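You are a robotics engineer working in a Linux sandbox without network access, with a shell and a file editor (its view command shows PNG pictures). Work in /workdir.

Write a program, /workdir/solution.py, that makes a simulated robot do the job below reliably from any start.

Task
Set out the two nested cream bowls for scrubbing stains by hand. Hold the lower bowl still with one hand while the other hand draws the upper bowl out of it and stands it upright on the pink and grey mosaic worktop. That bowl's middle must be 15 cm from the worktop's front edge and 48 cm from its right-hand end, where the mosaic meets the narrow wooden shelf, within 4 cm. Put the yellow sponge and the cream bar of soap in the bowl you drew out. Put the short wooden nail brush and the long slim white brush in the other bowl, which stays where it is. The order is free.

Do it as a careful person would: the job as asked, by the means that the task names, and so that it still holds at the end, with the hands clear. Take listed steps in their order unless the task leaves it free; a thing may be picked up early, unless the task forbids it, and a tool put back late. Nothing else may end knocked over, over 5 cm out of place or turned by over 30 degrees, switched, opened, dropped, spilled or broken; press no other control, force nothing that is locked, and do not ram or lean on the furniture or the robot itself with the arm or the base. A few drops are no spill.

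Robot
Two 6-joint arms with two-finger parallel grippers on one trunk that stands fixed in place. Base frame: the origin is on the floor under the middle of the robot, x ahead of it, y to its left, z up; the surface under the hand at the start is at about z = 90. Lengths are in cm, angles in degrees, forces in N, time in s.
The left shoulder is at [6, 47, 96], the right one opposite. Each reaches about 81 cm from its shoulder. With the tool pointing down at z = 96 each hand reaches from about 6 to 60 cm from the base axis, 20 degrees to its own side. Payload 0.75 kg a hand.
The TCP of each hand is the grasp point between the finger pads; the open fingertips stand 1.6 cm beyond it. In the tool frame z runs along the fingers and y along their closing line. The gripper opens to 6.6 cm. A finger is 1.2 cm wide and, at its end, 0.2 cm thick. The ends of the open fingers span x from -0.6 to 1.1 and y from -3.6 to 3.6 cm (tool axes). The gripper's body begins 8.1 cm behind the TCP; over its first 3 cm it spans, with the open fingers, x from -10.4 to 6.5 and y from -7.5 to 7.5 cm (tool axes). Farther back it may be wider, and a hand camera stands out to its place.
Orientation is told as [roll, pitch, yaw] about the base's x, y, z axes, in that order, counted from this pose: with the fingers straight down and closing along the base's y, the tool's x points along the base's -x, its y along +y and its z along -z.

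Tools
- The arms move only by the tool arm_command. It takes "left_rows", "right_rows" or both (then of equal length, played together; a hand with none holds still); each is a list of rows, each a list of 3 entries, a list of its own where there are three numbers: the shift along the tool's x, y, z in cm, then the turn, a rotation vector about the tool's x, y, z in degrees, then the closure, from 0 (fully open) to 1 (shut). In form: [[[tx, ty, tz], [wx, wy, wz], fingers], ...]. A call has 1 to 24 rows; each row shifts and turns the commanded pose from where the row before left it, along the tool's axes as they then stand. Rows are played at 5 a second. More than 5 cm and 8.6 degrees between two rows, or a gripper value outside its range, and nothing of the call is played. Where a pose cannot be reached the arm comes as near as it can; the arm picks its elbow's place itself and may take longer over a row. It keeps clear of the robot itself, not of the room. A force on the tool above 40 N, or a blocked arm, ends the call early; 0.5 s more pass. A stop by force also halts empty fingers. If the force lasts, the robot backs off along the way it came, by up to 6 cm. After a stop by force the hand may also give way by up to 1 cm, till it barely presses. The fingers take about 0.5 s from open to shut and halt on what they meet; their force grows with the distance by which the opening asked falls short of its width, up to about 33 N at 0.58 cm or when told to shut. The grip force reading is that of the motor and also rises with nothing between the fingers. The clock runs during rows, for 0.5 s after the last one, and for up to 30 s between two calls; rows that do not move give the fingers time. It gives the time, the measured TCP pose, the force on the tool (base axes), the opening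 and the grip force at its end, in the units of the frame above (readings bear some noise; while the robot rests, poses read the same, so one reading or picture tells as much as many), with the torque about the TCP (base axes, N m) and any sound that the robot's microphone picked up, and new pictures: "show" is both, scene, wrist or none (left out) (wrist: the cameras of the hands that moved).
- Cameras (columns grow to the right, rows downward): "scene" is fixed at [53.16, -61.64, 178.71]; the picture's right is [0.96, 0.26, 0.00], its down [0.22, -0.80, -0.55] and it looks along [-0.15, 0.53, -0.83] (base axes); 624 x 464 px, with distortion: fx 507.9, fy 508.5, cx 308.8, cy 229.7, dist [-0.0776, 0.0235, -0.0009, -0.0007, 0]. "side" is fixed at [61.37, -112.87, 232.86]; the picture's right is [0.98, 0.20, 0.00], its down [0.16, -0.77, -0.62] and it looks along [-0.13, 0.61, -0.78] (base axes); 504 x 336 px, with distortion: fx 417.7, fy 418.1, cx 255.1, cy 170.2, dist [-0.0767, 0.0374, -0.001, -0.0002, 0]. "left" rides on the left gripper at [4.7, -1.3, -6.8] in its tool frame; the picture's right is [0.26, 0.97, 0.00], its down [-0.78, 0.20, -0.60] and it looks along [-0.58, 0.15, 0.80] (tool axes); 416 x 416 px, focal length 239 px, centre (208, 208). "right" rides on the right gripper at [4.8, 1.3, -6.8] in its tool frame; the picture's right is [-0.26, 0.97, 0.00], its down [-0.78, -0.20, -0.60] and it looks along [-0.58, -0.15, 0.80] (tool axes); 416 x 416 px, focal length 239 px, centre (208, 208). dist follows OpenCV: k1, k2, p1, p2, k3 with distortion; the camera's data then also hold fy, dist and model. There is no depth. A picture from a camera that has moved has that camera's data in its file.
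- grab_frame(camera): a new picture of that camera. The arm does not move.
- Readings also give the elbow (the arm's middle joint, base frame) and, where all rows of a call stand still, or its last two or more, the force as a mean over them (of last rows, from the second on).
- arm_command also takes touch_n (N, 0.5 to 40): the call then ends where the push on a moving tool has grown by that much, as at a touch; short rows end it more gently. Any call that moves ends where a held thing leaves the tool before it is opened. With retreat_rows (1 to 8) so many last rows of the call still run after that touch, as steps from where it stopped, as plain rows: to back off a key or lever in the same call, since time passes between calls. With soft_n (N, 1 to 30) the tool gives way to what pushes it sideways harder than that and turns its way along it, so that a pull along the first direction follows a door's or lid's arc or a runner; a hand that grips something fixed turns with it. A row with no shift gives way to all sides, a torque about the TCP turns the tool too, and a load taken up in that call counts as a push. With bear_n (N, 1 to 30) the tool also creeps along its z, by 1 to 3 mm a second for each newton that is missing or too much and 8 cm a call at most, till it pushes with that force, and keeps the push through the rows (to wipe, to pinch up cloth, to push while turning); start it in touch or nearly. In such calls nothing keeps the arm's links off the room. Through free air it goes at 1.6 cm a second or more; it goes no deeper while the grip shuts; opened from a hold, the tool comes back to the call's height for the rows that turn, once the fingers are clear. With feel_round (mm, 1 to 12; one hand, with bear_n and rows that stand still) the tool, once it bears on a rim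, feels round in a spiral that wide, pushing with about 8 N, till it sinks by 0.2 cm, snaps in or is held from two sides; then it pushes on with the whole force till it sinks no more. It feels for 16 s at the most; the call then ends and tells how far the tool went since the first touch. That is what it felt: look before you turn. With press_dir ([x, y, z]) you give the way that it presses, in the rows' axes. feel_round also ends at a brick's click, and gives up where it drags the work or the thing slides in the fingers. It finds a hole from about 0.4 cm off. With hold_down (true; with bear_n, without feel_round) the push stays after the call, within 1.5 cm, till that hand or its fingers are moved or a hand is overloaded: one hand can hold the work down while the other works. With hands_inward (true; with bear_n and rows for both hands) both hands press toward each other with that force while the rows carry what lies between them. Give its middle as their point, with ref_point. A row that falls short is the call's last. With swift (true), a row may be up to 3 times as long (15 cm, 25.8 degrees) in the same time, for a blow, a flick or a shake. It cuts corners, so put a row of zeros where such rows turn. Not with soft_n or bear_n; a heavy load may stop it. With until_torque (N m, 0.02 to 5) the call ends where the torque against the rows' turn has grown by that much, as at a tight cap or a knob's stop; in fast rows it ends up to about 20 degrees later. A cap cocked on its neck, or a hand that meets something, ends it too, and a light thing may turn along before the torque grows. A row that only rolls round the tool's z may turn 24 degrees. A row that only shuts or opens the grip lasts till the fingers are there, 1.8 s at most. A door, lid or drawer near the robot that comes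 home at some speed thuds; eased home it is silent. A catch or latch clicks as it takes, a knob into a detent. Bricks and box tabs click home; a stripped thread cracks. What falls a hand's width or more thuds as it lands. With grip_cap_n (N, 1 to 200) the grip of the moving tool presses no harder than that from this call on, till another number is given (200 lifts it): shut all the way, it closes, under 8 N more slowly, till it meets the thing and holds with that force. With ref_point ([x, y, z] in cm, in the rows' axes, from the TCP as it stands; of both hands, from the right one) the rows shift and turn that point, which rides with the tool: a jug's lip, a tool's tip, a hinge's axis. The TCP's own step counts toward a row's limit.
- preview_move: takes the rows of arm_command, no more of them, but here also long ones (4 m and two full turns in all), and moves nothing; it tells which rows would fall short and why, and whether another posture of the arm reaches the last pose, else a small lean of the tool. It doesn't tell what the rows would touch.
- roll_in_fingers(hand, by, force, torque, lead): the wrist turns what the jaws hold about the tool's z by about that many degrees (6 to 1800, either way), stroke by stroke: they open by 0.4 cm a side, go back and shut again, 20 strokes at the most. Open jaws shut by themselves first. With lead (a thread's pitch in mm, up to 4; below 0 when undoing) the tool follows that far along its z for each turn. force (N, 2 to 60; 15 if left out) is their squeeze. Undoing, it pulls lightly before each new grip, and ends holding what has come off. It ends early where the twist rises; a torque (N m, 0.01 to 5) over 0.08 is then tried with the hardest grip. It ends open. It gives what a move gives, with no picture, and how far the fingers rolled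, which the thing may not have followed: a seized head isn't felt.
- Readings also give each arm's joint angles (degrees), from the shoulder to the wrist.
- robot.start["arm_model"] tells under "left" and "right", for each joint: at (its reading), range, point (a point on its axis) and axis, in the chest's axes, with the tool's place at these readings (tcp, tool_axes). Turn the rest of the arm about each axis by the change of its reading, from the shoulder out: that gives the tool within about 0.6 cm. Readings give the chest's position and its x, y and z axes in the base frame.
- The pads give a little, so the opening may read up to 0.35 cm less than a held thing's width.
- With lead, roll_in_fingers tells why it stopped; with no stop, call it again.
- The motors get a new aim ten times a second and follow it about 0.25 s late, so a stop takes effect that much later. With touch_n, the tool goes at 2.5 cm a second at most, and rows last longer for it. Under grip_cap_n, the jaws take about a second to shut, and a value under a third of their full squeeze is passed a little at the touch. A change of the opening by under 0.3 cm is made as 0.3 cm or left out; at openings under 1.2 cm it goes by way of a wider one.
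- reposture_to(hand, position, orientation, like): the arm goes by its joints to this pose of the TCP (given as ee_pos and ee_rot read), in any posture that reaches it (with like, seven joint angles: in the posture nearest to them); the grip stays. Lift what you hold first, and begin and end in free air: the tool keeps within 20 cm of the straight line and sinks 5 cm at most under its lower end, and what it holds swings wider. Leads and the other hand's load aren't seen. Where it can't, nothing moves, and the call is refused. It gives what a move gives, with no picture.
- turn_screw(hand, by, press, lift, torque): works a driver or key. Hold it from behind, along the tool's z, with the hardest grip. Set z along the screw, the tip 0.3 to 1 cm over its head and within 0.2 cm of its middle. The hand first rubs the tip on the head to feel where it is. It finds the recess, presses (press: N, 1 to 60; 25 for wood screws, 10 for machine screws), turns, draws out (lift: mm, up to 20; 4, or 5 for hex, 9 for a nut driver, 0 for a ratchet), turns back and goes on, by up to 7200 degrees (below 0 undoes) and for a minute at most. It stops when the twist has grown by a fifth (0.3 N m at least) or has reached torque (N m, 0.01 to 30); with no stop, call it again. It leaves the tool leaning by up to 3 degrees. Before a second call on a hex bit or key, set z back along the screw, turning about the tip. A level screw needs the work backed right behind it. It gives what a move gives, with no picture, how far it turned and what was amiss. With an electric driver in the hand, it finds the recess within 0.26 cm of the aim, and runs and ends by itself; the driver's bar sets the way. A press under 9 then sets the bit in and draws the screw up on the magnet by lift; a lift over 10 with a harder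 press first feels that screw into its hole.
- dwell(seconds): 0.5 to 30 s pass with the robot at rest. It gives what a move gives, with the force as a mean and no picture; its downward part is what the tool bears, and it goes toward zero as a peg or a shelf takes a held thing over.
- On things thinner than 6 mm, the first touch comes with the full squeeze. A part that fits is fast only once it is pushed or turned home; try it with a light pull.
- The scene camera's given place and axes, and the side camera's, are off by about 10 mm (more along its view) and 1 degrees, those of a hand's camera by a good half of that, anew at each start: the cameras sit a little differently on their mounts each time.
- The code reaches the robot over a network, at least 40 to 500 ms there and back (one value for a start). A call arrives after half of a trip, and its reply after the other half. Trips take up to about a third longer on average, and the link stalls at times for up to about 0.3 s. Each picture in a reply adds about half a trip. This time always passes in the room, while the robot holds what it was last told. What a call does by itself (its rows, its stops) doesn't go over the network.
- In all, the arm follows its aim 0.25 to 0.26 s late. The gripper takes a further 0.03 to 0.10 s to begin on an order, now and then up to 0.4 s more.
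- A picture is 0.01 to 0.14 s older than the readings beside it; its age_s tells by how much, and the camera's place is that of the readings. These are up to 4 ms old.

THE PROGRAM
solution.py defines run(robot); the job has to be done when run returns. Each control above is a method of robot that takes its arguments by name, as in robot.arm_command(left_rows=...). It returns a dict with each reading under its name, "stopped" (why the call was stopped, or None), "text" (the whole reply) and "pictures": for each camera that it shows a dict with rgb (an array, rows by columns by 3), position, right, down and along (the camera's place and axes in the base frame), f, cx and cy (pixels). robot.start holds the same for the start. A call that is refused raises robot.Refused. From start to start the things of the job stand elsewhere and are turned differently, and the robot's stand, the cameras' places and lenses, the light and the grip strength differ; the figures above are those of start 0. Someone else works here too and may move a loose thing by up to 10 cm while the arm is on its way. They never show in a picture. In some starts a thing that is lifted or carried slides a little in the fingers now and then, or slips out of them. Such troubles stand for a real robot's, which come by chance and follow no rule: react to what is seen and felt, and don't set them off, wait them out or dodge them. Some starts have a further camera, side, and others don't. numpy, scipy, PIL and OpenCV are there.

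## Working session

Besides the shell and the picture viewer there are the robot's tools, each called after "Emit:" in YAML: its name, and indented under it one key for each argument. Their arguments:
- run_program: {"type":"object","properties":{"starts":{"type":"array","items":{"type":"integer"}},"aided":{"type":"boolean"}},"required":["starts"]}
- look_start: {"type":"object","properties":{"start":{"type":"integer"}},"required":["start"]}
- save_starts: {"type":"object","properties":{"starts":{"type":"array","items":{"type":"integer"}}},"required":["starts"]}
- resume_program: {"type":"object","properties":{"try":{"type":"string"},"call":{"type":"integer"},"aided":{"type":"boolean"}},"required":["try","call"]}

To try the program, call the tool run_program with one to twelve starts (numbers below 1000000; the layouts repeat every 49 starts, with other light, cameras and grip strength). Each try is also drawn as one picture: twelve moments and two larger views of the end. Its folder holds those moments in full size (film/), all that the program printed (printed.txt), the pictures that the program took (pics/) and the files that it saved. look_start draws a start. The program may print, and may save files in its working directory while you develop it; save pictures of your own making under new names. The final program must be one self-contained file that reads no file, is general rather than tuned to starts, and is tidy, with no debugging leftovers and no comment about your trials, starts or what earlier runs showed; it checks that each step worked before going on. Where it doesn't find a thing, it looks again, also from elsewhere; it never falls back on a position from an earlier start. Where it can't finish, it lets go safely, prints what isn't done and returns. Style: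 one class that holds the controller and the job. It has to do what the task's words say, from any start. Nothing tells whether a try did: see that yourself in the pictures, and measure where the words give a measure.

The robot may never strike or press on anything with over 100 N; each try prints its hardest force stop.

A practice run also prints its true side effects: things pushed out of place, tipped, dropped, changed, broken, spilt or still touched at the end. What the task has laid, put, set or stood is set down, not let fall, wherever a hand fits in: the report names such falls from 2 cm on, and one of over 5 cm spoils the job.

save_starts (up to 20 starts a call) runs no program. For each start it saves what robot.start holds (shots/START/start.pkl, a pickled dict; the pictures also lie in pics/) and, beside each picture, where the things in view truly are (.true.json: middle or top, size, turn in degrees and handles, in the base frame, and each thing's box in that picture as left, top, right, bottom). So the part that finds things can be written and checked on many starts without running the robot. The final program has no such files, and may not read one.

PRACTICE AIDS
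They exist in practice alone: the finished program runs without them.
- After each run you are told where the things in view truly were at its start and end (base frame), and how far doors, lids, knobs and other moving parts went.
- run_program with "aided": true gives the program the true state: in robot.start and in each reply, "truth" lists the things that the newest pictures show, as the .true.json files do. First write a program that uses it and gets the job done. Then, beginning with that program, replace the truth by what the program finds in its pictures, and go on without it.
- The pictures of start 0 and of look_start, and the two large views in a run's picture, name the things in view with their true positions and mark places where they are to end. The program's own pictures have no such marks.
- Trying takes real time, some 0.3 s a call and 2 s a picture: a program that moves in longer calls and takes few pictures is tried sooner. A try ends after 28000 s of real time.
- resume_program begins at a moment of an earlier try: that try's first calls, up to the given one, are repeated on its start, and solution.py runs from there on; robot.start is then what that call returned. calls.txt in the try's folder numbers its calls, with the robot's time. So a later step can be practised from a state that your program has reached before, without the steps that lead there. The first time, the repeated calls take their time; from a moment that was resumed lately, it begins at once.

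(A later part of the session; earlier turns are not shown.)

```bash
cd /workdir && cat src/g_job.py
```

```text
    # ------------------------------------------------------------ the loose things

    def reach_for(self, hand, name, grasp):
        """Bring the open fingers round a thing, watching it on the way. False if it has moved or they don't get there."""
        planned = inverse(self.things[name])
        at, above = composed(planned, grasp.pose), composed(planned, grasp.above)

        def approach(length):
            return composed(self.things[name], between(at, above, length))

        place, axes = grasp.above
        aside = place + 3 * unit(axes[:, 0] * [1, 1, 0]) * (self.strain(hand, place + 3 * axes[:, 0], axes) < 0.8)
        self.move(hand, (aside, axes))
        views = self.locate(hand)
        if not (views and self.watch(name, views, either_way=True)):
            return False
        self.move(hand, composed(self.things[name], above), approach(4), width=grasp.opening, step=1.5)
        return (self.settle(hand, *approach(3.5), 0.3) and self.watch(name, self.look(hand), either_way=False)
                and self.settle(hand, *approach(2.8), 0.15) and self.settle(hand, *approach(0), 0.2, step=0.7))

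    def shut_on(self, hand, name):
        """Shut the fingers as firmly as suits a thing. False if it isn't between them."""
        self.set_fingers(hand, 0, rest=5, grip_cap_n=GRIPS[name][4])
        self.load[hand] = name
        return self.holding(hand)

    def take(self, hand, name, grasp):
        """Pick a thing up. False if it has moved or got away."""
        planned = inverse(self.things[name])
        reached = self.reach_for(hand, name, grasp)
        if reached and self.shut_on(hand, name):
            at, above = (composed(self.things[name], composed(planned, pose)) for pose in (grasp.pose, grasp.above))
            self.grip[hand] = grasp.grip
            self.move(hand, between(at, above, 2), above, step=1.2)
        else:
            self.failures.append(grasp.pose)
        if reached and not self.holding(hand):
            self.let_go(hand, grasp.opening)
        return self.holding(hand)

    def lay(self, hand, name, spots, bowl):
        """Set the thing in the hand down on the best of the spots, unless it gets away."""
        release = self.release(hand, name, self.grip[hand], spots())
        self.move(hand, release.above, step=2)
        if bowl and self.holding(hand):
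            searches = (self.recognise(bowl, views, self.things[bowl][0]) for views in self.sightings())
            if not (self.watch_bowl(bowl, self.locate(hand)) or any(searches)):
                raise Trouble(f'the {bowl} was not found')
        if bowl and self.holding(hand):
            release = self.release(hand, name, self.grip[hand], spots())
            self.move(hand, release.above, step=2)
        if self.holding(hand):
            self.move(hand, between(release.pose, release.above, 3.6), step=1.2)
            self.settle(hand, *between(release.pose, release.above, 2.8), 0.2, step=0.7)
        for _ in range(3):
            self.lower(hand, between(release.pose, release.above, -0.2)[0])
            self.let_go(hand, release.opening)
            self.move(hand, release.above, step=1.2)
            # A thing that has jammed between the open fingers comes along; shutting them tells.
            if not self.shut_on(hand, name):
                break
        self.let_go(hand, FULL_WIDTH)

    def can_make_room(self, name):
        """Whether the upper bowl stands close by a thing and has a better place to go to."""
        place = self.things['upper bowl'][0]
        return (not self.nested and distance(name, self.things[name], place) < RIM_RADIUS + 2.5
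                and np.linalg.norm(self.choose_goal() - place) > 1)

    def bring(self, name, bowl=None):
        """One attempt to put a thing into a bowl, or else out of the way."""
        def spots():
            return self.spots_in(bowl, name) if bowl else self.spots_aside(name)

        hand = ERRANDS[name][0]
        grasp = self.choose_grasp(hand, name, spots())
        if (grasp is None or grasp.cost > 12) and self.can_make_room(name):
            self.move_upper_bowl()
            return
        if grasp is None:
            raise Trouble(f'there is no way to take the {name}')
        if self.take(hand, name, grasp):
            self.lay(hand, name, spots, bowl)
        self.review(name)

    # ------------------------------------------------------------ the job

    def undone(self):
        """The things that are not yet where they belong."""
        stands = not self.nested and np.linalg.norm(self.things.get('upper bowl', [-GOAL])[0] - GOAL) < 3.2
        return ['upper bowl'] * (not stands) + [name for name in ERRANDS if name not in self.holder]

    def attempt(self, name):
        if name in self.lost:
            self.lost.remove(name)
            self.review()
        elif name in ERRANDS:
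            self.bring(name, ERRANDS[name][1])
        elif np.linalg.norm(self.choose_goal() - GOAL) > 2.8:
            loose = [name for name in SIZES if name in self.things and name not in self.holder]
            self.bring(min(loose, key=lambda name: distance(name, self.things[name], GOAL)))
        else:
            self.move_upper_bowl()

    def free_hands(self):
        """Set down what the hands hold, and take them clear."""
        for hand in HANDS:
            if self.grip[hand]:
                height = placed(SKINS[self.load[hand]], self.things[self.load[hand]])[:, 2].min()
                self.lower(hand, self.pose(hand)[0] - height * UP)
            if self.load[hand]:
                self.let_go(hand, min(self.width(hand) + 1.5, FULL_WIDTH))
                self.withdraw(hand, 3)
            self.park(hand)

    def work(self):
        self.set_up()
        self.survey()
        attempts = dict.fromkeys(['upper bowl', *ERRANDS], 0)
        while True:
            names = [name for name in self.undone()[:1 if self.nested else None] if attempts[name] < ATTEMPTS]
            if not names:
                return
            attempts[names[0]] += 1
            try:
                self.attempt(names[0])
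            except Trouble as trouble:
                print(f'{trouble}; looking again')
                attempts[names[0]] += 1
                self.free_hands()
                self.review()

    def run(self):
        try:
            self.work()
        except (Trouble, self.robot.Refused) as trouble:
            print(f'Giving up: {trouble}')
        if self.aim:
            self.free_hands()
        for name in self.undone():
            print(f'Not done: the {name} is not ' + (f'in the {ERRANDS[name][1]}' if name in ERRANDS else 'in its place'))
```

```bash
cd /workdir && cat src/a_mosaic.py src/b_fingers.py
```

```text
from collections import namedtuple
from functools import lru_cache
from itertools import product

import cv2
import numpy as np
from scipy.ndimage import distance_transform_edt, map_coordinates
from scipy.optimize import least_squares
from scipy.spatial import cKDTree
from scipy.spatial.transform import Rotation

# The mosaic as seen from the robot: '#' is a pink tile, '.' a grey one.
TILES = """
.##..#.###.##.##.#.#..#
.##.#.#..##.#.#.##.#..#
.##.#.#.######...##.###
..#.#.#.##.#..#.#.#.##.
.###.#####.#...######.#
###..##.###.##..#.##.#.
#.#..##.#.#.#.###.#.###
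###.#.####.#..#.##.#.#.
.##.#.##.##.#.#.##.####
#.##.##.###.###.#.##.##
#..##?????#.#.##.#.#.#.
##.#.?????.#.#..##.#.##
.#.#.##..#.##.#..#.#.#.
.#..#####.????.###.##.#
##.##..#...???.#.##.#..
#####.#.#.????.##.#.#..
#.####.#.#.??.##.#.#.#.
#.##.###..#.###.#...##.
.#.###.##.##.#.####.#.#
###.#.##...#...###.#.##
"""
PINK = np.array([[c == '#' for c in row[::-1]] for row in TILES.split()[::-1]])
DEPTH, FRONT_WIDTH, BACK_WIDTH = 60.35, 70.6, 68.37
# Things lie in the front part, which the arms reach.
REACHED_DEPTH = 41.0
GROUT = 0.45
MAP_SCALE, MAP_MARGIN = 4, 12
UP = np.array([0.0, 0.0, 1.0])


# ---------------------------------------------------------------- geometry

def turn(vector):
    """The rotation matrix of a rotation vector in degrees."""
    return Rotation.from_rotvec(vector, degrees=True).as_matrix()


def turn_vector(matrix):
    return Rotation.from_matrix(matrix).as_rotvec(degrees=True)


def unit(v):
    return np.asarray(v, float) / np.linalg.norm(v)


def heading(degrees):
    return np.array([np.cos(np.radians(degrees)), np.sin(np.radians(degrees)), 0.0])


def make_view(picture, place, axes):
    """A picture with its camera's place and axes (columns: right, down, along)."""
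    rgb = np.asarray(picture['rgb'], np.float32)
    return {'rgb': rgb, 'log': np.log(rgb + 6), 'p': place, 'R': axes,
            'f': np.array([picture['f'], picture.get('fy', picture['f'])]),
            'c': np.array([picture['cx'], picture['cy']]),
            'dist': np.array(picture.get('dist', np.zeros(5)), float)}


def project(view, points):
    d = (np.asarray(points, float) - view['p']) @ view['R']
    xy = np.clip(d[..., :2] / np.maximum(d[..., 2:], 1e-3), -1.5, 1.5)
    if view['dist'].any():
        k1, k2, p1, p2, k3 = view['dist']
        x, y = xy[..., 0], xy[..., 1]
        r = x * x + y * y
        g = 1 + r * (k1 + r * (k2 + r * k3))
        xy = np.stack([x * g + 2 * p1 * x * y + p2 * (r + 2 * x * x),
                       y * g + p1 * (r + 2 * y * y) + 2 * p2 * x * y], -1)
    return xy * view['f'] + view['c']


def rays(view, pixels):
    """Directions through the pixels, in the camera's axes."""
    xy = (np.asarray(pixels, float).reshape(-1, 2) - view['c']) / view['f']
    if view['dist'].any():
        xy = cv2.undistortPoints(xy[:, None], np.eye(3), view['dist'])[:, 0]
    return np.column_stack([xy, np.ones(len(xy))])


def on_plane(view, directions, z=0.0):
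    d = directions @ view['R'].T
    return view['p'] + d * ((z - view['p'][2]) / np.minimum(d[..., 2], -1e-3))[..., None]


def nudged(view, change):
    """The view turned by change[:3] and shifted by change[3:]."""
    return {**view, 'R': turn(change[:3]) @ view['R'], 'p': view['p'] + change[3:]}


def sample(image, pixels):
    return map_coordinates(image, [pixels[..., 1], pixels[..., 0]], order=1, mode='nearest')


def in_picture(view, pixels, margin=2):
    size = np.array(view['rgb'].shape[1::-1])
    return np.all((pixels > margin) & (pixels < size - 1 - margin), -1)


def blur(image, sigma):
    return cv2.GaussianBlur(image, (0, 0), sigma)


# ---------------------------------------------------------------- the mosaic

def tile_point(row, column):
    """The worktop point at these tile counts from the front edge and the right-hand end."""
    u, v = np.broadcast_arrays(row / PINK.shape[0], column / PINK.shape[1])
    return np.stack([u * DEPTH, v * (FRONT_WIDTH + u * (BACK_WIDTH - FRONT_WIDTH)), 0 * u], -1)


def tile_counts(points):
    u = points[..., 0] / DEPTH
    v = points[..., 1] / (FRONT_WIDTH + np.clip(u, 0, 1) * (BACK_WIDTH - FRONT_WIDTH))
    return u * PINK.shape[0], v * PINK.shape[1]


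def on_mosaic(points, margin=0.0):
    x, y = points[..., 0], points[..., 1]
    width = FRONT_WIDTH + x / DEPTH * (BACK_WIDTH - FRONT_WIDTH)
    return (x > -margin) & (x < DEPTH + margin) & (y > -margin) & (y < width + margin)


def on_pink(points, inset=0.0):
    """Whether the points lie on a pink tile, at least inset (in tiles) from its grout line."""
    row, column = tile_counts(points)
    pink = PINK[np.clip(row, 0, PINK.shape[0] - 1).astype(int),
                np.clip(column, 0, PINK.shape[1] - 1).astype(int)]
    inner = np.maximum(abs(row % 1 - 0.5), abs(column % 1 - 0.5)) < 0.5 - inset
    return pink & inner & on_mosaic(points)


def ground_grid(x_range, y_range, scale):
    x, y = np.meshgrid(np.arange(*x_range, 1 / scale), np.arange(*y_range, 1 / scale), indexing='ij')
    return np.stack([x, y, 0 * x], -1)


def pink_map(sigma):
    grid = ground_grid((-MAP_MARGIN, DEPTH + MAP_MARGIN), (-MAP_MARGIN, FRONT_WIDTH + MAP_MARGIN), MAP_SCALE)
    return blur(on_pink(grid, 0.05).astype(np.float32), sigma * MAP_SCALE)


def pink_borders():
    """Points on the sides of the pink tiles, with the direction into the tile."""
    row, column = np.nonzero(PINK)
    points, inward = [], []
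    for dr, dc in ((-1, 0), (1, 0), (0, -1), (0, 1)):
        for along in (-0.2, 0.2):
            r, c = row + 0.5 + dr / 2 + along * dc, column + 0.5 + dc / 2 + along * dr
            keep = (r > 0) & (r < PINK.shape[0]) & (c > 0) & (c < PINK.shape[1])
            direction = np.tile([-dr, -dc, 0.0], (keep.sum(), 1))
            points.append(tile_point(r[keep], c[keep]) + direction * GROUT / 2)
            inward.append(direction)
    return np.vstack(points), np.vstack(inward)


PINK_MAPS = {sigma: pink_map(sigma) for sigma in (1.0, 0.5)}
BORDERS, INWARD = pink_borders()


def redness(view):
    return view['log'][..., 0] - view['log'][..., 1]


def find_worktop(view, height):
    """Where the mosaic's front right corner lies in a base-frame view: (place, axes, match)."""
    pattern = PINK_MAPS[0.5][::2, ::2]
    pattern = (pattern - blur(pattern, 6))[2 * MAP_MARGIN:-2 * MAP_MARGIN, 2 * MAP_MARGIN:-2 * MAP_MARGIN]
    grid = ground_grid((-10, 130), (-85, 85), MAP_SCALE / 2)
    red, best = blur(redness(view), 1), None
    for yaw in np.arange(-15, 15.1, 1.5):
        axes = turn(UP * yaw)
        pixels = project(view, grid @ axes.T + UP * height)
        top = sample(red, pixels)
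        top = np.clip(top - blur(top, 6), -0.15, 0.15) * in_picture(view, pixels)
        match = cv2.matchTemplate(top.astype(np.float32), pattern, cv2.TM_CCORR)
        at = np.unravel_index(match.argmax(), match.shape)
        if best is None or match[at] > best[2]:
            best = axes @ grid[at] + UP * height, axes, match[at]
    return best[:2]


def match_pattern(view, hidden, spread):
    """Turn and shift a view, by about spread degrees at most, till the tile pattern fits."""
    height, width = hidden.shape
    pixels = np.mgrid[3:width - 3:5, 3:height - 3:5].reshape(2, -1).T
    directions = rays(view, pixels)
    ground = on_plane(view, directions)
    colour = blur(view['log'], 1.2)[pixels[:, 1], pixels[:, 0]]
    steep = view['p'][2] / np.linalg.norm(ground - view['p'], axis=1)
    keep = on_mosaic(ground, -0.5) & (steep > 0.35) & ~hidden[pixels[:, 1], pixels[:, 0]]
    if keep.sum() < 150:
        return view, 0.0
    yellow = colour[:, 1] - colour[:, 2]
    keep &= (yellow < np.percentile(yellow[keep], 30) + 0.12)
    keep &= colour[:, 0] > np.percentile(colour[keep, 0], 80) - 1.1
    chosen = np.flatnonzero(keep)
    chosen = chosen[np.linspace(0, len(chosen) - 1, min(len(chosen), 1500)).astype(int)]
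    directions, red = directions[chosen], (colour[:, 0] - colour[:, 1])[chosen]
    red = np.clip(red, *np.percentile(red, [15, 85]))
    red = (red - red.mean()) / (red.std() + 1e-6)

    def expected(change, sigma):
        at = (on_plane(nudged(view, change), directions)[:, :2] + MAP_MARGIN) * MAP_SCALE
        value = sample(PINK_MAPS[sigma], at[:, ::-1])
        return (value - value.mean()) / (value.std() + 1e-6)

    def settle(change, sigma):
        weight = np.repeat([2 / spread, 1.0], 3)
        return least_squares(lambda c: np.r_[expected(c + change, sigma) - red, (c + change) * weight],
                             np.zeros(6), jac=lambda c: numeric_jacobian(
                                 lambda k: np.r_[expected(k + change, sigma) - red, (k + change) * weight], c, 0.05),
                             max_nfev=12).x + change

    tilts = np.arange(-spread, spread + 0.1, 1.5)
    guesses = [np.array([a, b, c, 0, 0, 0]) for a in tilts for b in tilts for c in tilts[1::2]]
    guesses.sort(key=lambda g: -expected(g, 1.0) @ red)
    seeds = [np.zeros(6)]
    for guess in guesses:
        if len(seeds) < 4 and all(abs(guess - s)[:2].max() > 2 for s in seeds[1:]):
            seeds.append(guess)
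    fits = [settle(settle(seed, 1.0), 0.5) for seed in seeds]
    scores = [expected(fit, 0.5) @ red / len(red) for fit in fits]
    return nudged(view, fits[int(np.argmax(scores))]), max(scores)


def numeric_jacobian(function, x, step):
    middle = function(x)
    return np.column_stack([(function(x + step * e) - middle) / step for e in np.eye(len(x))])


def peak_offset(profiles):
    """For each row: the place of its maximum, between samples and counted from the middle, and its value."""
    n = profiles.shape[1]
    k = np.clip(profiles.argmax(1), 1, n - 2)
    left, middle, right = (profiles[np.arange(len(k)), k + i] for i in (-1, 0, 1))
    fine = 0.5 * (left - right) / np.minimum(left - 2 * middle + right, -1e-9)
    return k + np.clip(fine, -1, 1) - (n - 1) / 2, middle


def match_borders(view, hidden, reach):
    """Refine a view on the sides of the pink tiles. Returns it, and how many sides agree and are in view."""
    pixels = project(view, BORDERS)
    along = np.cross(INWARD, UP)
    tangent = project(view, BORDERS + 0.1 * along) - pixels
    normal = tangent[:, ::-1] * [1, -1] / (np.linalg.norm(tangent, axis=1, keepdims=True) + 1e-9)
    gain = np.sum((project(view, BORDERS + 0.1 * INWARD) - pixels) * normal, 1) / 0.1
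    keep = in_picture(view, pixels, 6) & (abs(gain) > 1.6) & (sample(hidden.astype(np.float32), pixels) == 0)
    if keep.sum() < 20:
        return view, 0, 0
    points, inward, along, normal, gain = (a[keep] for a in (BORDERS, INWARD, along, normal, gain))
    steps = np.linspace(-reach - 0.2, reach + 0.2, int(2 * reach / 0.05) + 9)
    strip = (points[:, None, None] + steps[None, :, None, None] * inward[:, None, None]
             + np.linspace(-0.4, 0.4, 5)[None, None, :, None] * along[:, None, None])
    profile = sample(blur(view['log'][..., 1], 0.6), project(view, strip)).mean(2)
    offset, drop = peak_offset(profile[:, :-6] - profile[:, 6:])
    good = (drop > 0.06) & (drop < 1.1) & (abs(offset) * 0.05 < reach)
    if good.sum() < 20:
        return view, 0, 0
    seen = project(view, points + inward * offset[:, None] * (steps[1] - steps[0]))
    points, normal, gain, seen = points[good], normal[good], gain[good], seen[good]
    scale = np.sign(gain) / np.hypot(0.25, 0.03 * gain)

    def misfit(x):
        gap = np.sum((project(nudged(view, x[:6]), points) - seen) * normal, 1)
        return (gap + x[6] * gain) * scale + x[7]

    fit = least_squares(misfit, np.zeros(8), loss='cauchy', f_scale=reach * 3)
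    return nudged(view, fit.x[:6]), np.sum(abs(fit.fun) < 1.5), keep.sum()


def register(view, hidden, spread):
    """The view with its camera's true pose over the worktop, or None if the mosaic isn't recognised."""
    matched, score = match_pattern(view, hidden, spread)
    fits = []
    for fit in [matched] * bool(score > 0.45) + [view] * (spread < 5):
        for reach in (0.9, 0.6, 0.3):
            fit, agreeing, visible = match_borders(fit, hidden, reach)
        if agreeing > max(np.clip(0.75 * visible, 26, 40), 0.4 * visible):
            fits.append({**fit, 'agreeing': agreeing})
    return max(fits, key=lambda fit: fit['agreeing'], default=None)


# ---------------------------------------------------------------- the fingers

# Poses of a hand are those of the point between its fingertips, which lies here in the tool frame.
TIP = np.array([0.37, 0.0, 1.55])
# A finger's outline from that point (y from its pad): the corners of its end, then one on each long side.
FINGER = np.array([[0.5, 0.02, 0.045], [-0.5, -0.015, -0.045], [1.0, 1.24, -2.6], [-1.44, 0.25, -2.6]])


def finger_outline(width):
    """Points along the outline of both fingers, each with a second point farther along the same edge."""
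    points, ahead = [], []
    for side in (-1, 1):
        near, far, back, inner = (FINGER + [0, width / 2, 0]) * [1, side, 1]
        for a, b, shares in ((back, near, np.linspace(0, 0.75, 12)), (near, far, np.linspace(0.15, 0.85, 6)),
                             (far, inner, np.linspace(0.08, 1, 14))):
            points.append(a + shares[:, None] * (b - a))
            ahead.append(points[-1] + side * 0.01 * (b - a))
    return np.vstack(points), np.vstack(ahead)


def fit_mount(views, width):
    """A hand camera's true place on its gripper, from views in the hand's frame, and the share of the
    fingers' outline that agrees."""
    given = views[0]
    image = np.mean([v['log'][..., 0] for v in views], 0)
    points, ahead = finger_outline(width)

    def outline(view, shift=0.0):
        pixels = project(view, points - shift)
        tangent = project(view, ahead - shift) - pixels
        return pixels, tangent[..., ::-1] * [-1, 1] / np.linalg.norm(tangent, axis=-1, keepdims=True)

    def refine(change):
        for reach in (5, 3, 2, 2):
            pixels, outward = outline(nudged(given, change))
            steps = np.arange(-reach - 1, reach + 1.1, 0.5)
            profile = sample(sharp, pixels[:, None] + steps[:, None] * outward[:, None])
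            offset, rise = peak_offset(profile[:, 4:] - profile[:, :-4])
            good = (rise > 0.08) & in_picture(given, pixels, 5)
            seen = pixels + outward * offset[:, None] * 0.5
            fit = least_squares(lambda x: np.r_[np.sum((project(nudged(given, x), points) - seen) * outward, 1)[good],
                                                x[:3] * reach / 2], change, loss='soft_l1', f_scale=0.5)
            change = fit.x
        unlikely = 0.15 * max(0, np.linalg.norm(change[3:]) - 1.3)
        return nudged(given, change), np.sum(abs(fit.fun[:-3]) < 0.8) / len(points) - unlikely

    span = np.arange(-2.1, 2.11, 0.15)
    shifts = np.stack(np.meshgrid(span, span[2:-2], span), -1).reshape(-1, 1, 3)
    pixels, outward = outline(given, shifts)
    sharp, soft = blur(image, 0.8), blur(image, 1.5)
    rise = sample(soft, pixels + 3 * outward) - sample(soft, pixels - 3 * outward)
    score = np.mean(np.clip(rise, -0.3, 0.3) * in_picture(given, pixels), 1)
    return max((refine(np.r_[0, 0, 0, shifts[k, 0]]) for k in np.argsort(-score)[:6]), key=lambda fit: fit[1])


def finger_mask(mount, width):
    """Where the fingers and their holders stand in a hand camera's picture."""
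    mask = np.zeros(mount['rgb'].shape[:2], np.uint8)
    near, far, back, inner = FINGER
    finger = [near, far, near + 1.9 * (back - near), far + 3.0 * (inner - far), (1.5, 0.5, -5.0), (-2.5, 3.5, -6.5)]
    holder = [(1.4, 1.4, -3.8), (1.4, 2.4, -3.8), (2.0, 0.5, -5.2), (2.0, 3.5, -5.2), (0.5, 0.5, -7), (0.5, 4.0, -7)]
    for side in (-1, 1):
        for corners in (finger, holder):
            pixels = project(mount, (np.array(corners) + [0, width / 2, 0]) * [1, side, 1])
            cv2.fillConvexPoly(mask, cv2.convexHull(pixels.round().astype(np.int32)), 1)
    return cv2.dilate(mask, np.ones((7, 7), np.uint8)) > 0
```

```bash
cd /workdir && cat src/c1_colour.py src/c2_room.py
```

```text
# ---------------------------------------------------------------- the things' shapes

def rounded_block(length, width, low, high, corner, chamfer):
    """The corner points of a block along x."""
    angles = np.radians((np.arange(4)[:, None] * 90 + [0, 30, 60, 90]).ravel())
    middles = np.repeat([[1, 1], [-1, 1], [-1, -1], [1, -1]], 4, 0) * [length / 2 - corner, width / 2 - corner]
    ring = np.column_stack([np.cos(angles), np.sin(angles)])
    return np.vstack([np.column_stack([middles + ring * (corner - inset), np.full(16, z)]) for z, inset in
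                      ((low, chamfer), (low + chamfer, 0), (high - chamfer, 0), (high, chamfer))])


def circle(radius, z, count=48):
    angles = np.linspace(0, 2 * np.pi, count, endpoint=False)
    return np.column_stack([radius * np.cos(angles), radius * np.sin(angles), np.full(count, z)])


RIM_RADIUS, RIM_HEIGHT, WALL, NEST = 7.45, 6.8, 0.35, 2.5
# A bowl's outside as radius and height.
PROFILE = np.array([[3.3, 0], [3.66, 0.5], [4.16, 1], [4.84, 1.5], [5.37, 2], [5.87, 2.5], [6.24, 3], [6.54, 3.5],
                    [6.79, 4], [6.98, 4.5], [7.16, 5], [7.3, 5.5], [7.4, 6.1], [RIM_RADIUS, RIM_HEIGHT - 0.05]])
BOWL = np.vstack([circle(*ring) for ring in PROFILE])
# The middle line of the white brush's handle; its head lies toward x.
HANDLE = np.array([[-7.8, -0.1, 0.6], [-5.3, -0.2, 1.0], [-3, -0.33, 1.65], [-1, -0.36, 1.76], [1, -0.29, 1.65], [4, -0.05, 1.4]])
HANDLE_RINGS = HANDLE[:, None] + circle(1, 0, 12)[:, [2, 0, 1]] * [0, 0.62, 0.52]
# The sponge is thicker toward x.
WEDGE = rounded_block(9.2, 5.95, 0, 2.8, 0.3, 0.2)
WEDGE[:, 2] *= 1 + 0.074 * WEDGE[:, 0]

BOWLS = ('lower bowl', 'upper bowl')
ROUND = (*BOWLS, 'stack')
LOPSIDED = ('sponge', 'white brush')
# The turns about its length with which a thing may lie after a fall.
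ROLLS = {'sponge': (0, 90), 'nail brush': (0, 180, 90), 'white brush': (0, 90, -90, 180)}
# Each thing as it lies on the worktop: the convex parts that show its colour.
SHAPES = {
    'lower bowl': [BOWL],
    'upper bowl': [BOWL],
    'stack': [BOWL, BOWL + UP * NEST],
    'sponge': [WEDGE],
    'soap': [rounded_block(7.4, 4.6, 0, 2.0, 0.9, 0.45)],
    'nail brush': [rounded_block(9.5, 3.6, 1.4, 3.4, 1.0, 0.35)],
    'white brush': [rounded_block(3.8, 1.3, 0.1, 2.0, 0.1, 0.05) + [5.9, 0, 0]]
                   + [HANDLE_RINGS[k:k + 2].reshape(-1, 3) for k in range(len(HANDLE) - 1)],
}


def parts_at(kind, place, axes):
    return [part @ axes.T + place for part in SHAPES[kind]]


def silhouette(view, parts, grow=0):
    mask = np.zeros(view['rgb'].shape[:2], np.uint8)
    for part in parts:
        part = part[(part - view['p']) @ view['R'][:, 2] > 0.5]
        if len(part) > 2:
            cv2.fillConvexPoly(mask, cv2.convexHull((8 * project(view, part)).astype(np.int32)), 1, shift=3)
    return cv2.dilate(mask, np.ones((2 * grow + 1, 2 * grow + 1), np.uint8)) > 0


def outline(view, parts):
    """Points on the silhouette of convex parts: their places, their outward directions in the picture, their parts."""
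    hulls, points, normals, owners = [], [], [], []
    for owner, part in enumerate(parts):
        part = part[(part - view['p']) @ view['R'][:, 2] > 0.5]
        pixels = project(view, part).astype(np.float32)
        order = cv2.convexHull(pixels, returnPoints=False)[:, 0] if len(part) > 2 else []
        hulls.append(pixels[order])
        for a, b in zip(order, np.roll(order, -1)):
            length = min(np.linalg.norm(pixels[b] - pixels[a]) / 3, np.linalg.norm(part[b] - part[a]) / 0.25)
            count = int(length + 0.7)
            for share in (np.arange(count) + 0.5) / max(count, 1):
                points.append(part[a] + share * (part[b] - part[a]))
                normals.append(unit((pixels[b] - pixels[a])[::-1] * [1, -1]))
                owners.append(owner)
    points, normals, owners = np.reshape(points, (-1, 3)), np.reshape(normals, (-1, 2)), np.array(owners, int)
    pixels = project(view, points)
    keep = in_picture(view, pixels, 4)
    for other, hull in enumerate(hulls):
        for k in np.flatnonzero(keep & (owners != other) & (len(hull) > 2)):
            keep[k] = cv2.pointPolygonTest(hull, (pixels[k] + normals[k]).tolist(), False) < 0
    return points[keep], normals[keep], owners[keep]


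# ---------------------------------------------------------------- finding the things

def chroma(log):
    """Yellowness, redness and brightness of logarithmic colours."""
    red, green, blue = np.moveaxis(log, -1, 0)
    return np.stack([(red + green) / 2 - blue, red - green, green], -1)


def add_colours(view):
    """Give a registered view its colours relative to the grey tiles nearby, and what lies under each pixel."""
    height, width = view['hidden'].shape
    ground = on_plane(view, rays(view, np.mgrid[:height, :width].reshape(2, -1).T[:, ::-1])).reshape(height, width, 3)
    colour = chroma(blur(view['log'], 0.7))
    row, column = tile_counts(ground)
    inset = 0.5 - np.maximum(abs(row % 1 - 0.5), abs(column % 1 - 0.5))
    mosaic = on_mosaic(ground, -0.2) & (np.linalg.norm(ground - view['p'], axis=-1) < 4.5 * view['p'][2])
    chosen = np.flatnonzero(mosaic & ~view['hidden'] & (inset > 0.22))
    chosen = chosen[np.linspace(0, len(chosen) - 1, 900).astype(int)]
    points, tiles = ground.reshape(-1, 3)[chosen], colour.reshape(-1, 3)[chosen]
    pink = on_pink(points)
    plain = tiles[:, 2] > np.percentile(tiles[:, 2], 85) - 1.3
    plain &= tiles[:, 0] < np.percentile(tiles[plain, 0], 15) + 0.13
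    to_pink = np.array([0.04, 0.19, -0.45])
    if min((plain & pink).sum(), (plain & ~pink).sum()) > 30:
        to_pink = np.median(tiles[plain & pink], 0) - np.median(tiles[plain & ~pink], 0)
    grey = tiles - pink[:, None] * to_pink
    usual = np.median(grey[plain], 0)
    trust = plain / (1 + np.sum(((grey - usual) / [0.07, 0.07, 0.5]) ** 2, 1)) ** 2
    coarse = np.clip(ground[6::12, 6::12, None, :2], 0, [DEPTH, FRONT_WIDTH])
    weight = trust * np.exp(-np.sum((coarse - points[:, :2]) ** 2, -1) / 80)
    field = (weight @ grey + usual) / (weight.sum(-1, keepdims=True) + 1)
    colour = colour - cv2.resize(field.astype(np.float32), (width, height))
    view.update(colour=colour, mosaic=mosaic, grout=inset < 0.13, pink=on_pink(ground, 0.13), to_pink=to_pink,
                hidden=view['hidden'] | (cv2.dilate((colour[..., 2] < -1.05).astype(np.uint8), np.ones((3, 3))) > 0))
    return view


def ramp(value, low, high):
    return np.clip((value - low) / (high - low), 0, 1)


def creaminess(view, kind):
    """How yellowish each pixel is. Cream things turn white where they are overexposed."""
    cream = view['colour'] @ [1, -0.3, 0]
    if kind in ROUND or kind == 'soap':
        cream += 0.3 * ramp(blur(view['rgb'][..., 1], 0.7), 140, 250) * ramp(view['colour'][..., 2], 0, 0.45)
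    return cream


def likeness(view, kind):
    """How much each pixel has the thing's colour, from 0 to 1."""
    _, red, bright = np.moveaxis(view['colour'], -1, 0)
    cream = creaminess(view, kind)
    if kind == 'sponge':
        return ramp(cream, 0.45, 0.75)
    if kind == 'nail brush':
        return ramp(cream, 0.1, 0.36) * ramp(red, 0.09, 0.15) * ramp(cream, 0.75, 0.6)
    if kind == 'white brush':
        pale = bright - 1.5 * red + 2 * np.clip(cream, -0.05, 0.05)
        over_pink = ramp(pale / (1.5 * view['to_pink'][1] - view['to_pink'][2]), -0.65, -0.25)
        return np.where(view['pink'], over_pink, 0.15 + 0.85 * ramp(pale, -0.05, 0.45)) * ramp(cream, 0.2, 0.13)
    return ramp(cream, 0.03, 0.17) * ramp(cream, 0.45, 0.35) * ramp(red, 0.19, 0.13)


def evidence(view, kind, covered):
    """For each pixel: 1 speaks for the thing, -1 against it."""
    votes = 2 * likeness(view, kind).astype(np.float32) - 1
    if kind == 'nail brush':
        bristles = int(1.5 * view['f'][0] / view['p'][2]) * 2 + 1
        votes = cv2.morphologyEx(votes, cv2.MORPH_CLOSE, cv2.getStructuringElement(cv2.MORPH_ELLIPSE, (bristles,) * 2))
    votes = np.where(view['mosaic'], votes, np.minimum(votes, 0) * (kind != 'white brush'))
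    if kind == 'white brush':
        votes = np.where(view['grout'], 0.5 * votes, votes)
    if kind in BOWLS:
        covered = covered | (likeness(view, 'sponge') + likeness(view, 'nail brush') > 0.5)
    return np.where(view['hidden'] | covered, 0, votes).astype(np.float32)


def probes(kind):
    """Points inside a thing, and points around it."""
    if kind == 'white brush':
        x = np.linspace(-7.3, 7.3, 19)
        line = np.column_stack([x, np.interp(x, *HANDLE.T[:2]), np.interp(x, *HANDLE.T[::2]).round(0).clip(0.8, 1.6)])
        return line, np.vstack([line[::2] + [0, 1.7, 0], line[::2] - [0, 1.7, 0], line[[0, -1]] * [1.25, 1, 1]])
    if kind in ROUND:
        top = RIM_HEIGHT + NEST * (kind == 'stack')
        inside = np.vstack([circle(6.8, top - 0.3, 16), circle(3.5, top - 0.3, 8), circle(5.8, 3, 8), circle(3.2, 0.8, 6)])
        return inside, circle(9.2, top - 0.3, 16)
    low, high = SHAPES[kind][0].min(0), SHAPES[kind][0].max(0)
    box = np.stack(np.meshgrid(np.linspace(-1, 1, 5), [-1, 0, 1], [0]), -1).reshape(-1, 3)
    rim = box[abs(box).max(1) == 1]
    return box * (high - 0.6) + UP * (low + high) / 2, rim * (high + 1.5) + UP * (low + high) / 2


def search(views, kind, covers, near=None):
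    """The best place and yaw for a thing on the worktop, with a score of 1 for a clear view of it.
    covers holds the parts of other things; near limits the search to the surroundings of a place."""
    scale, pad = 2.5, 25
    low, high = np.array([0.0, 0.0]), np.array([REACHED_DEPTH, FRONT_WIDTH + 1])
    if near is not None:
        low, high = near[:2] - 11, near[:2] + 11
    grid = ground_grid(*np.transpose([low - pad / scale, high + pad / scale]), scale)
    inside, around = probes(kind)
    layers = {z: np.zeros(grid.shape[:2], np.float32) for z in inside[:, 2]}
    seen = np.zeros(grid.shape[:2], np.float32)
    for view in views:
        votes = evidence(view, kind, silhouette(view, covers, 2))
        for z in layers:
            points = grid + UP * z
            pixels = project(view, points)
            visible = in_picture(view, pixels) & ((points - view['p']) @ view['R'][:, 2] > 1)
            layers[z] += blur(sample(votes, pixels) * visible, 0.5)
            seen += blur(1.0 * (sample(abs(votes), pixels) * visible > 0), 3) / len(layers)
    rows, columns = np.array(grid.shape[:2]) - 2 * pad

    def mean_at(points, axes):
        shifts = (points @ axes.T * scale).round().astype(int) + pad
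        return sum(layers[z][i:i + rows, j:j + columns] for (i, j, _), z in zip(shifts, points[:, 2])) / len(points)

    best = (-1.0, None, 0.0)
    for yaw in [0] if kind in ROUND else range(0, 360, 4) if kind == 'white brush' else range(0, 180, 6):
        axes = turn(UP * yaw)
        within, without = mean_at(inside, axes), mean_at(around, axes)
        score = (within + np.minimum(within, -without)) / 2
        score = score / np.sqrt(np.maximum(seen[pad:pad + rows, pad:pad + columns], 1))
        i, j = np.unravel_index(score.argmax(), score.shape)
        if score[i, j] > best[0]:
            best = float(score[i, j]), grid[i + pad, j + pad], yaw
    return best


def edges(view, kind, parts, covered, reach):
    """Where the picture shows the parts' outline, at most reach cm from where it is expected.
    Returns the outline's points, directions and parts, the pixels seen, and how many points were in view."""
    points, normals, owners = outline(view, parts)
    pixels = project(view, points)
    gain = view['f'][0] / np.median((np.vstack(parts) - view['p']) @ view['R'][:, 2]).clip(5)
    half = int(2 * max(reach * gain, 1.5)) + 3
    strip = pixels[:, None] + np.arange(-half, half + 1)[:, None] * 0.5 * normals[:, None]
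    blocked = view['hidden'] | covered
    if kind == 'white brush':
        profile = np.stack([sample(view['colour'][..., k], strip) for k in range(3)], -1) @ [2, -1.5, 1]
        step, least = abs(profile[:, :-6] - profile[:, 6:]), 0.07
        grout = sample((view['grout'] & view['mosaic']).astype(np.float32), strip) > 0.5
        step *= np.where(grout[:, 6:] | grout[:, 3:-3], 0.25, 1)
    else:
        profile = sample(creaminess(view, kind), strip)
        step, least = profile[:, :-6] - profile[:, 6:], {'sponge': 0.25, 'nail brush': 0.12}.get(kind, 0.05)
    clear = sample(blocked.astype(np.float32), strip).max(1, initial=0) == 0
    offset, strength = peak_offset(step)
    good = clear & (strength > least) & (abs(offset) < half - 3.5)
    return points[good], normals[good], owners[good], (pixels + normals * offset[:, None] * 0.5)[good], clear.sum()


def fit_outline(views, kind, pose_of, start, leeway, covers=(), reaches=(0.9, 0.5, 0.25)):
    """Refine the numbers from which pose_of makes the (place, axes) of each part. leeway tells how far each may be
    off. Returns them, the share of the outline in view that agrees, and how many of its points do."""
    numbers, leeway = np.array(start, float), np.array(leeway, float)
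    covered = [silhouette(view, covers, 2) for view in views]
    for reach in reaches:
        poses = pose_of(numbers)
        parts = [part @ axes.T + place for part, (place, axes) in zip(SHAPES[kind], poses)]
        found = [edges(view, kind, parts, mask, reach) for view, mask in zip(views, covered)]
        own = []
        for points, _, owners, _, _ in found:
            places, axes = (np.array(column)[owners] for column in zip(*poses))
            own.append(np.einsum('nij,ni->nj', axes, points - places))

        def misfit(trial):
            places, axes = (np.array(column) for column in zip(*pose_of(trial)))
            gaps = []
            for view, local, (_, normals, owners, seen, _) in zip(views, own, found):
                points = np.einsum('nij,nj->ni', axes[owners], local) + places[owners]
                gain = view['f'][0] / np.linalg.norm(points - view['p'], axis=1)
                gaps.append(np.sum((project(view, points) - seen) * normals, 1) / np.hypot(0.6, 0.07 * gain))
            gaps, scale = np.concatenate(gaps), max(1, 3 * reach)
            return np.r_[np.sign(gaps) * scale * np.sqrt(np.log1p((gaps / scale) ** 2)), (trial - start) / leeway]

        fit = least_squares(misfit, numbers, x_scale=leeway, max_nfev=15)
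        numbers = fit.x
    agreeing = np.sum(abs(fit.fun[:-len(numbers)]) < 1.1)
    return numbers, agreeing / max(sum(f[-1] for f in found), 12), agreeing


def fit_lying(views, kind, place, yaw, covers=(), slides=(0,), either_way=True):
    """Refine the place and yaw of a thing that lies on the worktop, on whichever side. slides are the shifts along
    its length to start from. Returns place and yaw, and the share of the outline that agrees."""
    def fit(roll, flip, slide):
        rolled, points = turn([roll, 0, 0]), np.vstack(SHAPES[kind])
        middle = (points[:, 2].min() + points[:, 2].max()) / 2
        shift = [0, middle * rolled[2, 1], -(points @ rolled[2]).min() if roll else 0]

        def pose_of(numbers):
            level = turn(UP * numbers[2])
            return [(np.r_[numbers[:2], 0] + level @ shift, level @ rolled)] * len(SHAPES[kind])

        start = [*(place + slide * heading(yaw))[:2], yaw + flip]
        return fit_outline(views, kind, pose_of, start, [1, 1, 10], covers)

    fits, flips = [], (0, 180) if either_way and kind in LOPSIDED else (0,)
    for roll in ROLLS.get(kind, (0,)):
        fits += [fit(roll, flip, slide) for flip in flips for slide in slides]
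        numbers, share, _ = max(fits, key=lambda result: result[2] * result[1] ** 0.3)
        if share > (0.62 if kind == 'white brush' else 0.8):
            break
    return np.r_[numbers[:2], 0], numbers[2], share


# ---------------------------------------------------------------- room to move

SIZES = {'sponge': np.array([9.2, 5.95, 3.5]), 'soap': np.array([7.4, 4.6, 2.0]),
         'nail brush': np.array([9.5, 3.6, 3.4]), 'white brush': np.array([15.6, 1.9, 2.6])}
# A bowl's inside as radius and height.
HOLLOW = np.array([[0, 0.95], [3.3, 1.05], [4.25, 1.5], [4.86, 2], [5.38, 2.5], [5.8, 3], [6.13, 3.5], [6.4, 4],
                   [6.8, 5], [7.05, 6.1], [RIM_RADIUS - WALL, RIM_HEIGHT], [RIM_RADIUS, RIM_HEIGHT]])
# Cuts through a finger: how far behind its tip, from and to which x, and how thick.
FINGER_CUTS = np.array([[0, -0.5, 0.5, 0.2], [2.6, -1.44, 1.0, 1.24], [5, -2.3, 1.5, 2.3], [7, -2.8, 2.0, 4.0],
                        [9.7, -2.8, 2.0, 4.2]])


def box_points(*spans):
    return np.stack(np.meshgrid(*spans), -1).reshape(-1, 3)


def bowl_distances():
    """The distance from a bowl's wall, in steps of 0.05 over the radius and the height (from -8)."""
    wall = np.zeros((320, 480), np.uint8)
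    cv2.fillPoly(wall, [((np.vstack([[0, 0], PROFILE, HOLLOW[::-1]]) + [0, 8]) * 20).round().astype(np.int32)[:, ::-1]], 1)
    return (distance_transform_edt(1 - wall) - distance_transform_edt(wall)) / 20


def skin(kind):
    """Points spread over a thing's surface."""
    if kind in BOWLS:
        return BOWL[::3]
    if kind == 'white brush':
        x = np.arange(-7.8, 4, 0.3)
        line = np.column_stack([x, np.interp(x, *HANDLE.T[:2]), np.interp(x, *HANDLE.T[::2])])
        handle = line[:, None] + [[0, -0.6, 0], [0, 0, -0.55], [0, 0.6, 0]]
        return np.vstack([handle.reshape(-1, 3), box_points(np.linspace(4, 7.8, 8), [-0.65, 0.65], [0.1, 2.0])])
    length, width, height = SIZES[kind]
    underside = box_points(np.linspace(-1, 1, 7) * (length / 2 - 1), np.linspace(-1, 1, 5) * (width / 2 - 0.3), [0])
    if kind == 'nail brush':
        return np.vstack([*SHAPES[kind], underside * [1.05, 0.85, 1]])
    return np.vstack([rounded_block(length, width, 0, height, 0.7, 0.25), underside])


BOWL_DISTANCES = bowl_distances()
SKINS = {name: skin(name) for name in (*BOWLS, *SIZES)}


@lru_cache
def gripper_points(width):
    """Points on a gripper that is this far open, in the frame of its fingertips."""
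    behind = np.arange(0, 9.6, 0.5)
    low, high, thick = (np.interp(behind, FINGER_CUTS[:, 0], column)[:, None] for column in FINGER_CUTS.T[1:])
    across, outward = np.array([[0, 0.5, 1, 0, 1, 0, 0.25, 0.5, 0.75, 1], [0, 0, 0, 0.5, 0.5, 1, 1, 1, 1, 1]])
    x, y = low + across * (high - low), width / 2 + outward * thick
    finger = np.stack([x, y, 0 * x - behind[:, None]], -1).reshape(-1, 3)
    body = box_points(np.linspace(-10.8, 6.1, 10), np.linspace(-7.5, 7.5, 8), [-9.7, -12.7])
    camera = box_points([2.4, 4.4, 6.4], [-3, -1, 1, 3], [-7.0])
    return np.vstack([finger, finger * [1, -1, 1], body, camera])


def placed(points, pose):
    return points @ pose[1].T + pose[0]


def composed(pose, local):
    """A pose that is given in the frame of another one."""
    return placed(local[0], pose), pose[1] @ local[1]


def inverse(pose):
    return -pose[0] @ pose[1], pose[1].T


def between(start, end, length):
    """The pose that lies this far from start on the straight way to end."""
    return start[0] + length * unit(end[0] - start[0]), start[1]


def distance(name, pose, points):
    """How far the points are from a thing; less than 0 inside it."""
    local = (points - pose[0]) @ pose[1]
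    if name in BOWLS:
        radius, height = np.hypot(local[..., 0], local[..., 1]), local[..., 2] + 8
        return BOWL_DISTANCES[np.minimum(radius * 20, 319).astype(int), np.clip(height * 20, 0, 479).astype(int)]
    excess = abs(local - UP * SIZES[name][2] / 2) - SIZES[name] / 2
    return np.linalg.norm(np.maximum(excess, 0), axis=-1) + np.minimum(excess.max(-1), 0)


def top(name, pose, points):
    """The height of a level thing's upper surface at these points, or 0 beside it."""
    local = (points - pose[0]) @ pose[1]
    if name in BOWLS:
        radius = np.hypot(local[..., 0], local[..., 1])
        return (np.interp(radius, *HOLLOW.T) + pose[0][2]) * (radius < RIM_RADIUS + 0.1)
    return (SIZES[name][2] + pose[0][2]) * np.all(abs(local[..., :2]) < SIZES[name][:2] / 2 + 0.2, -1)
```

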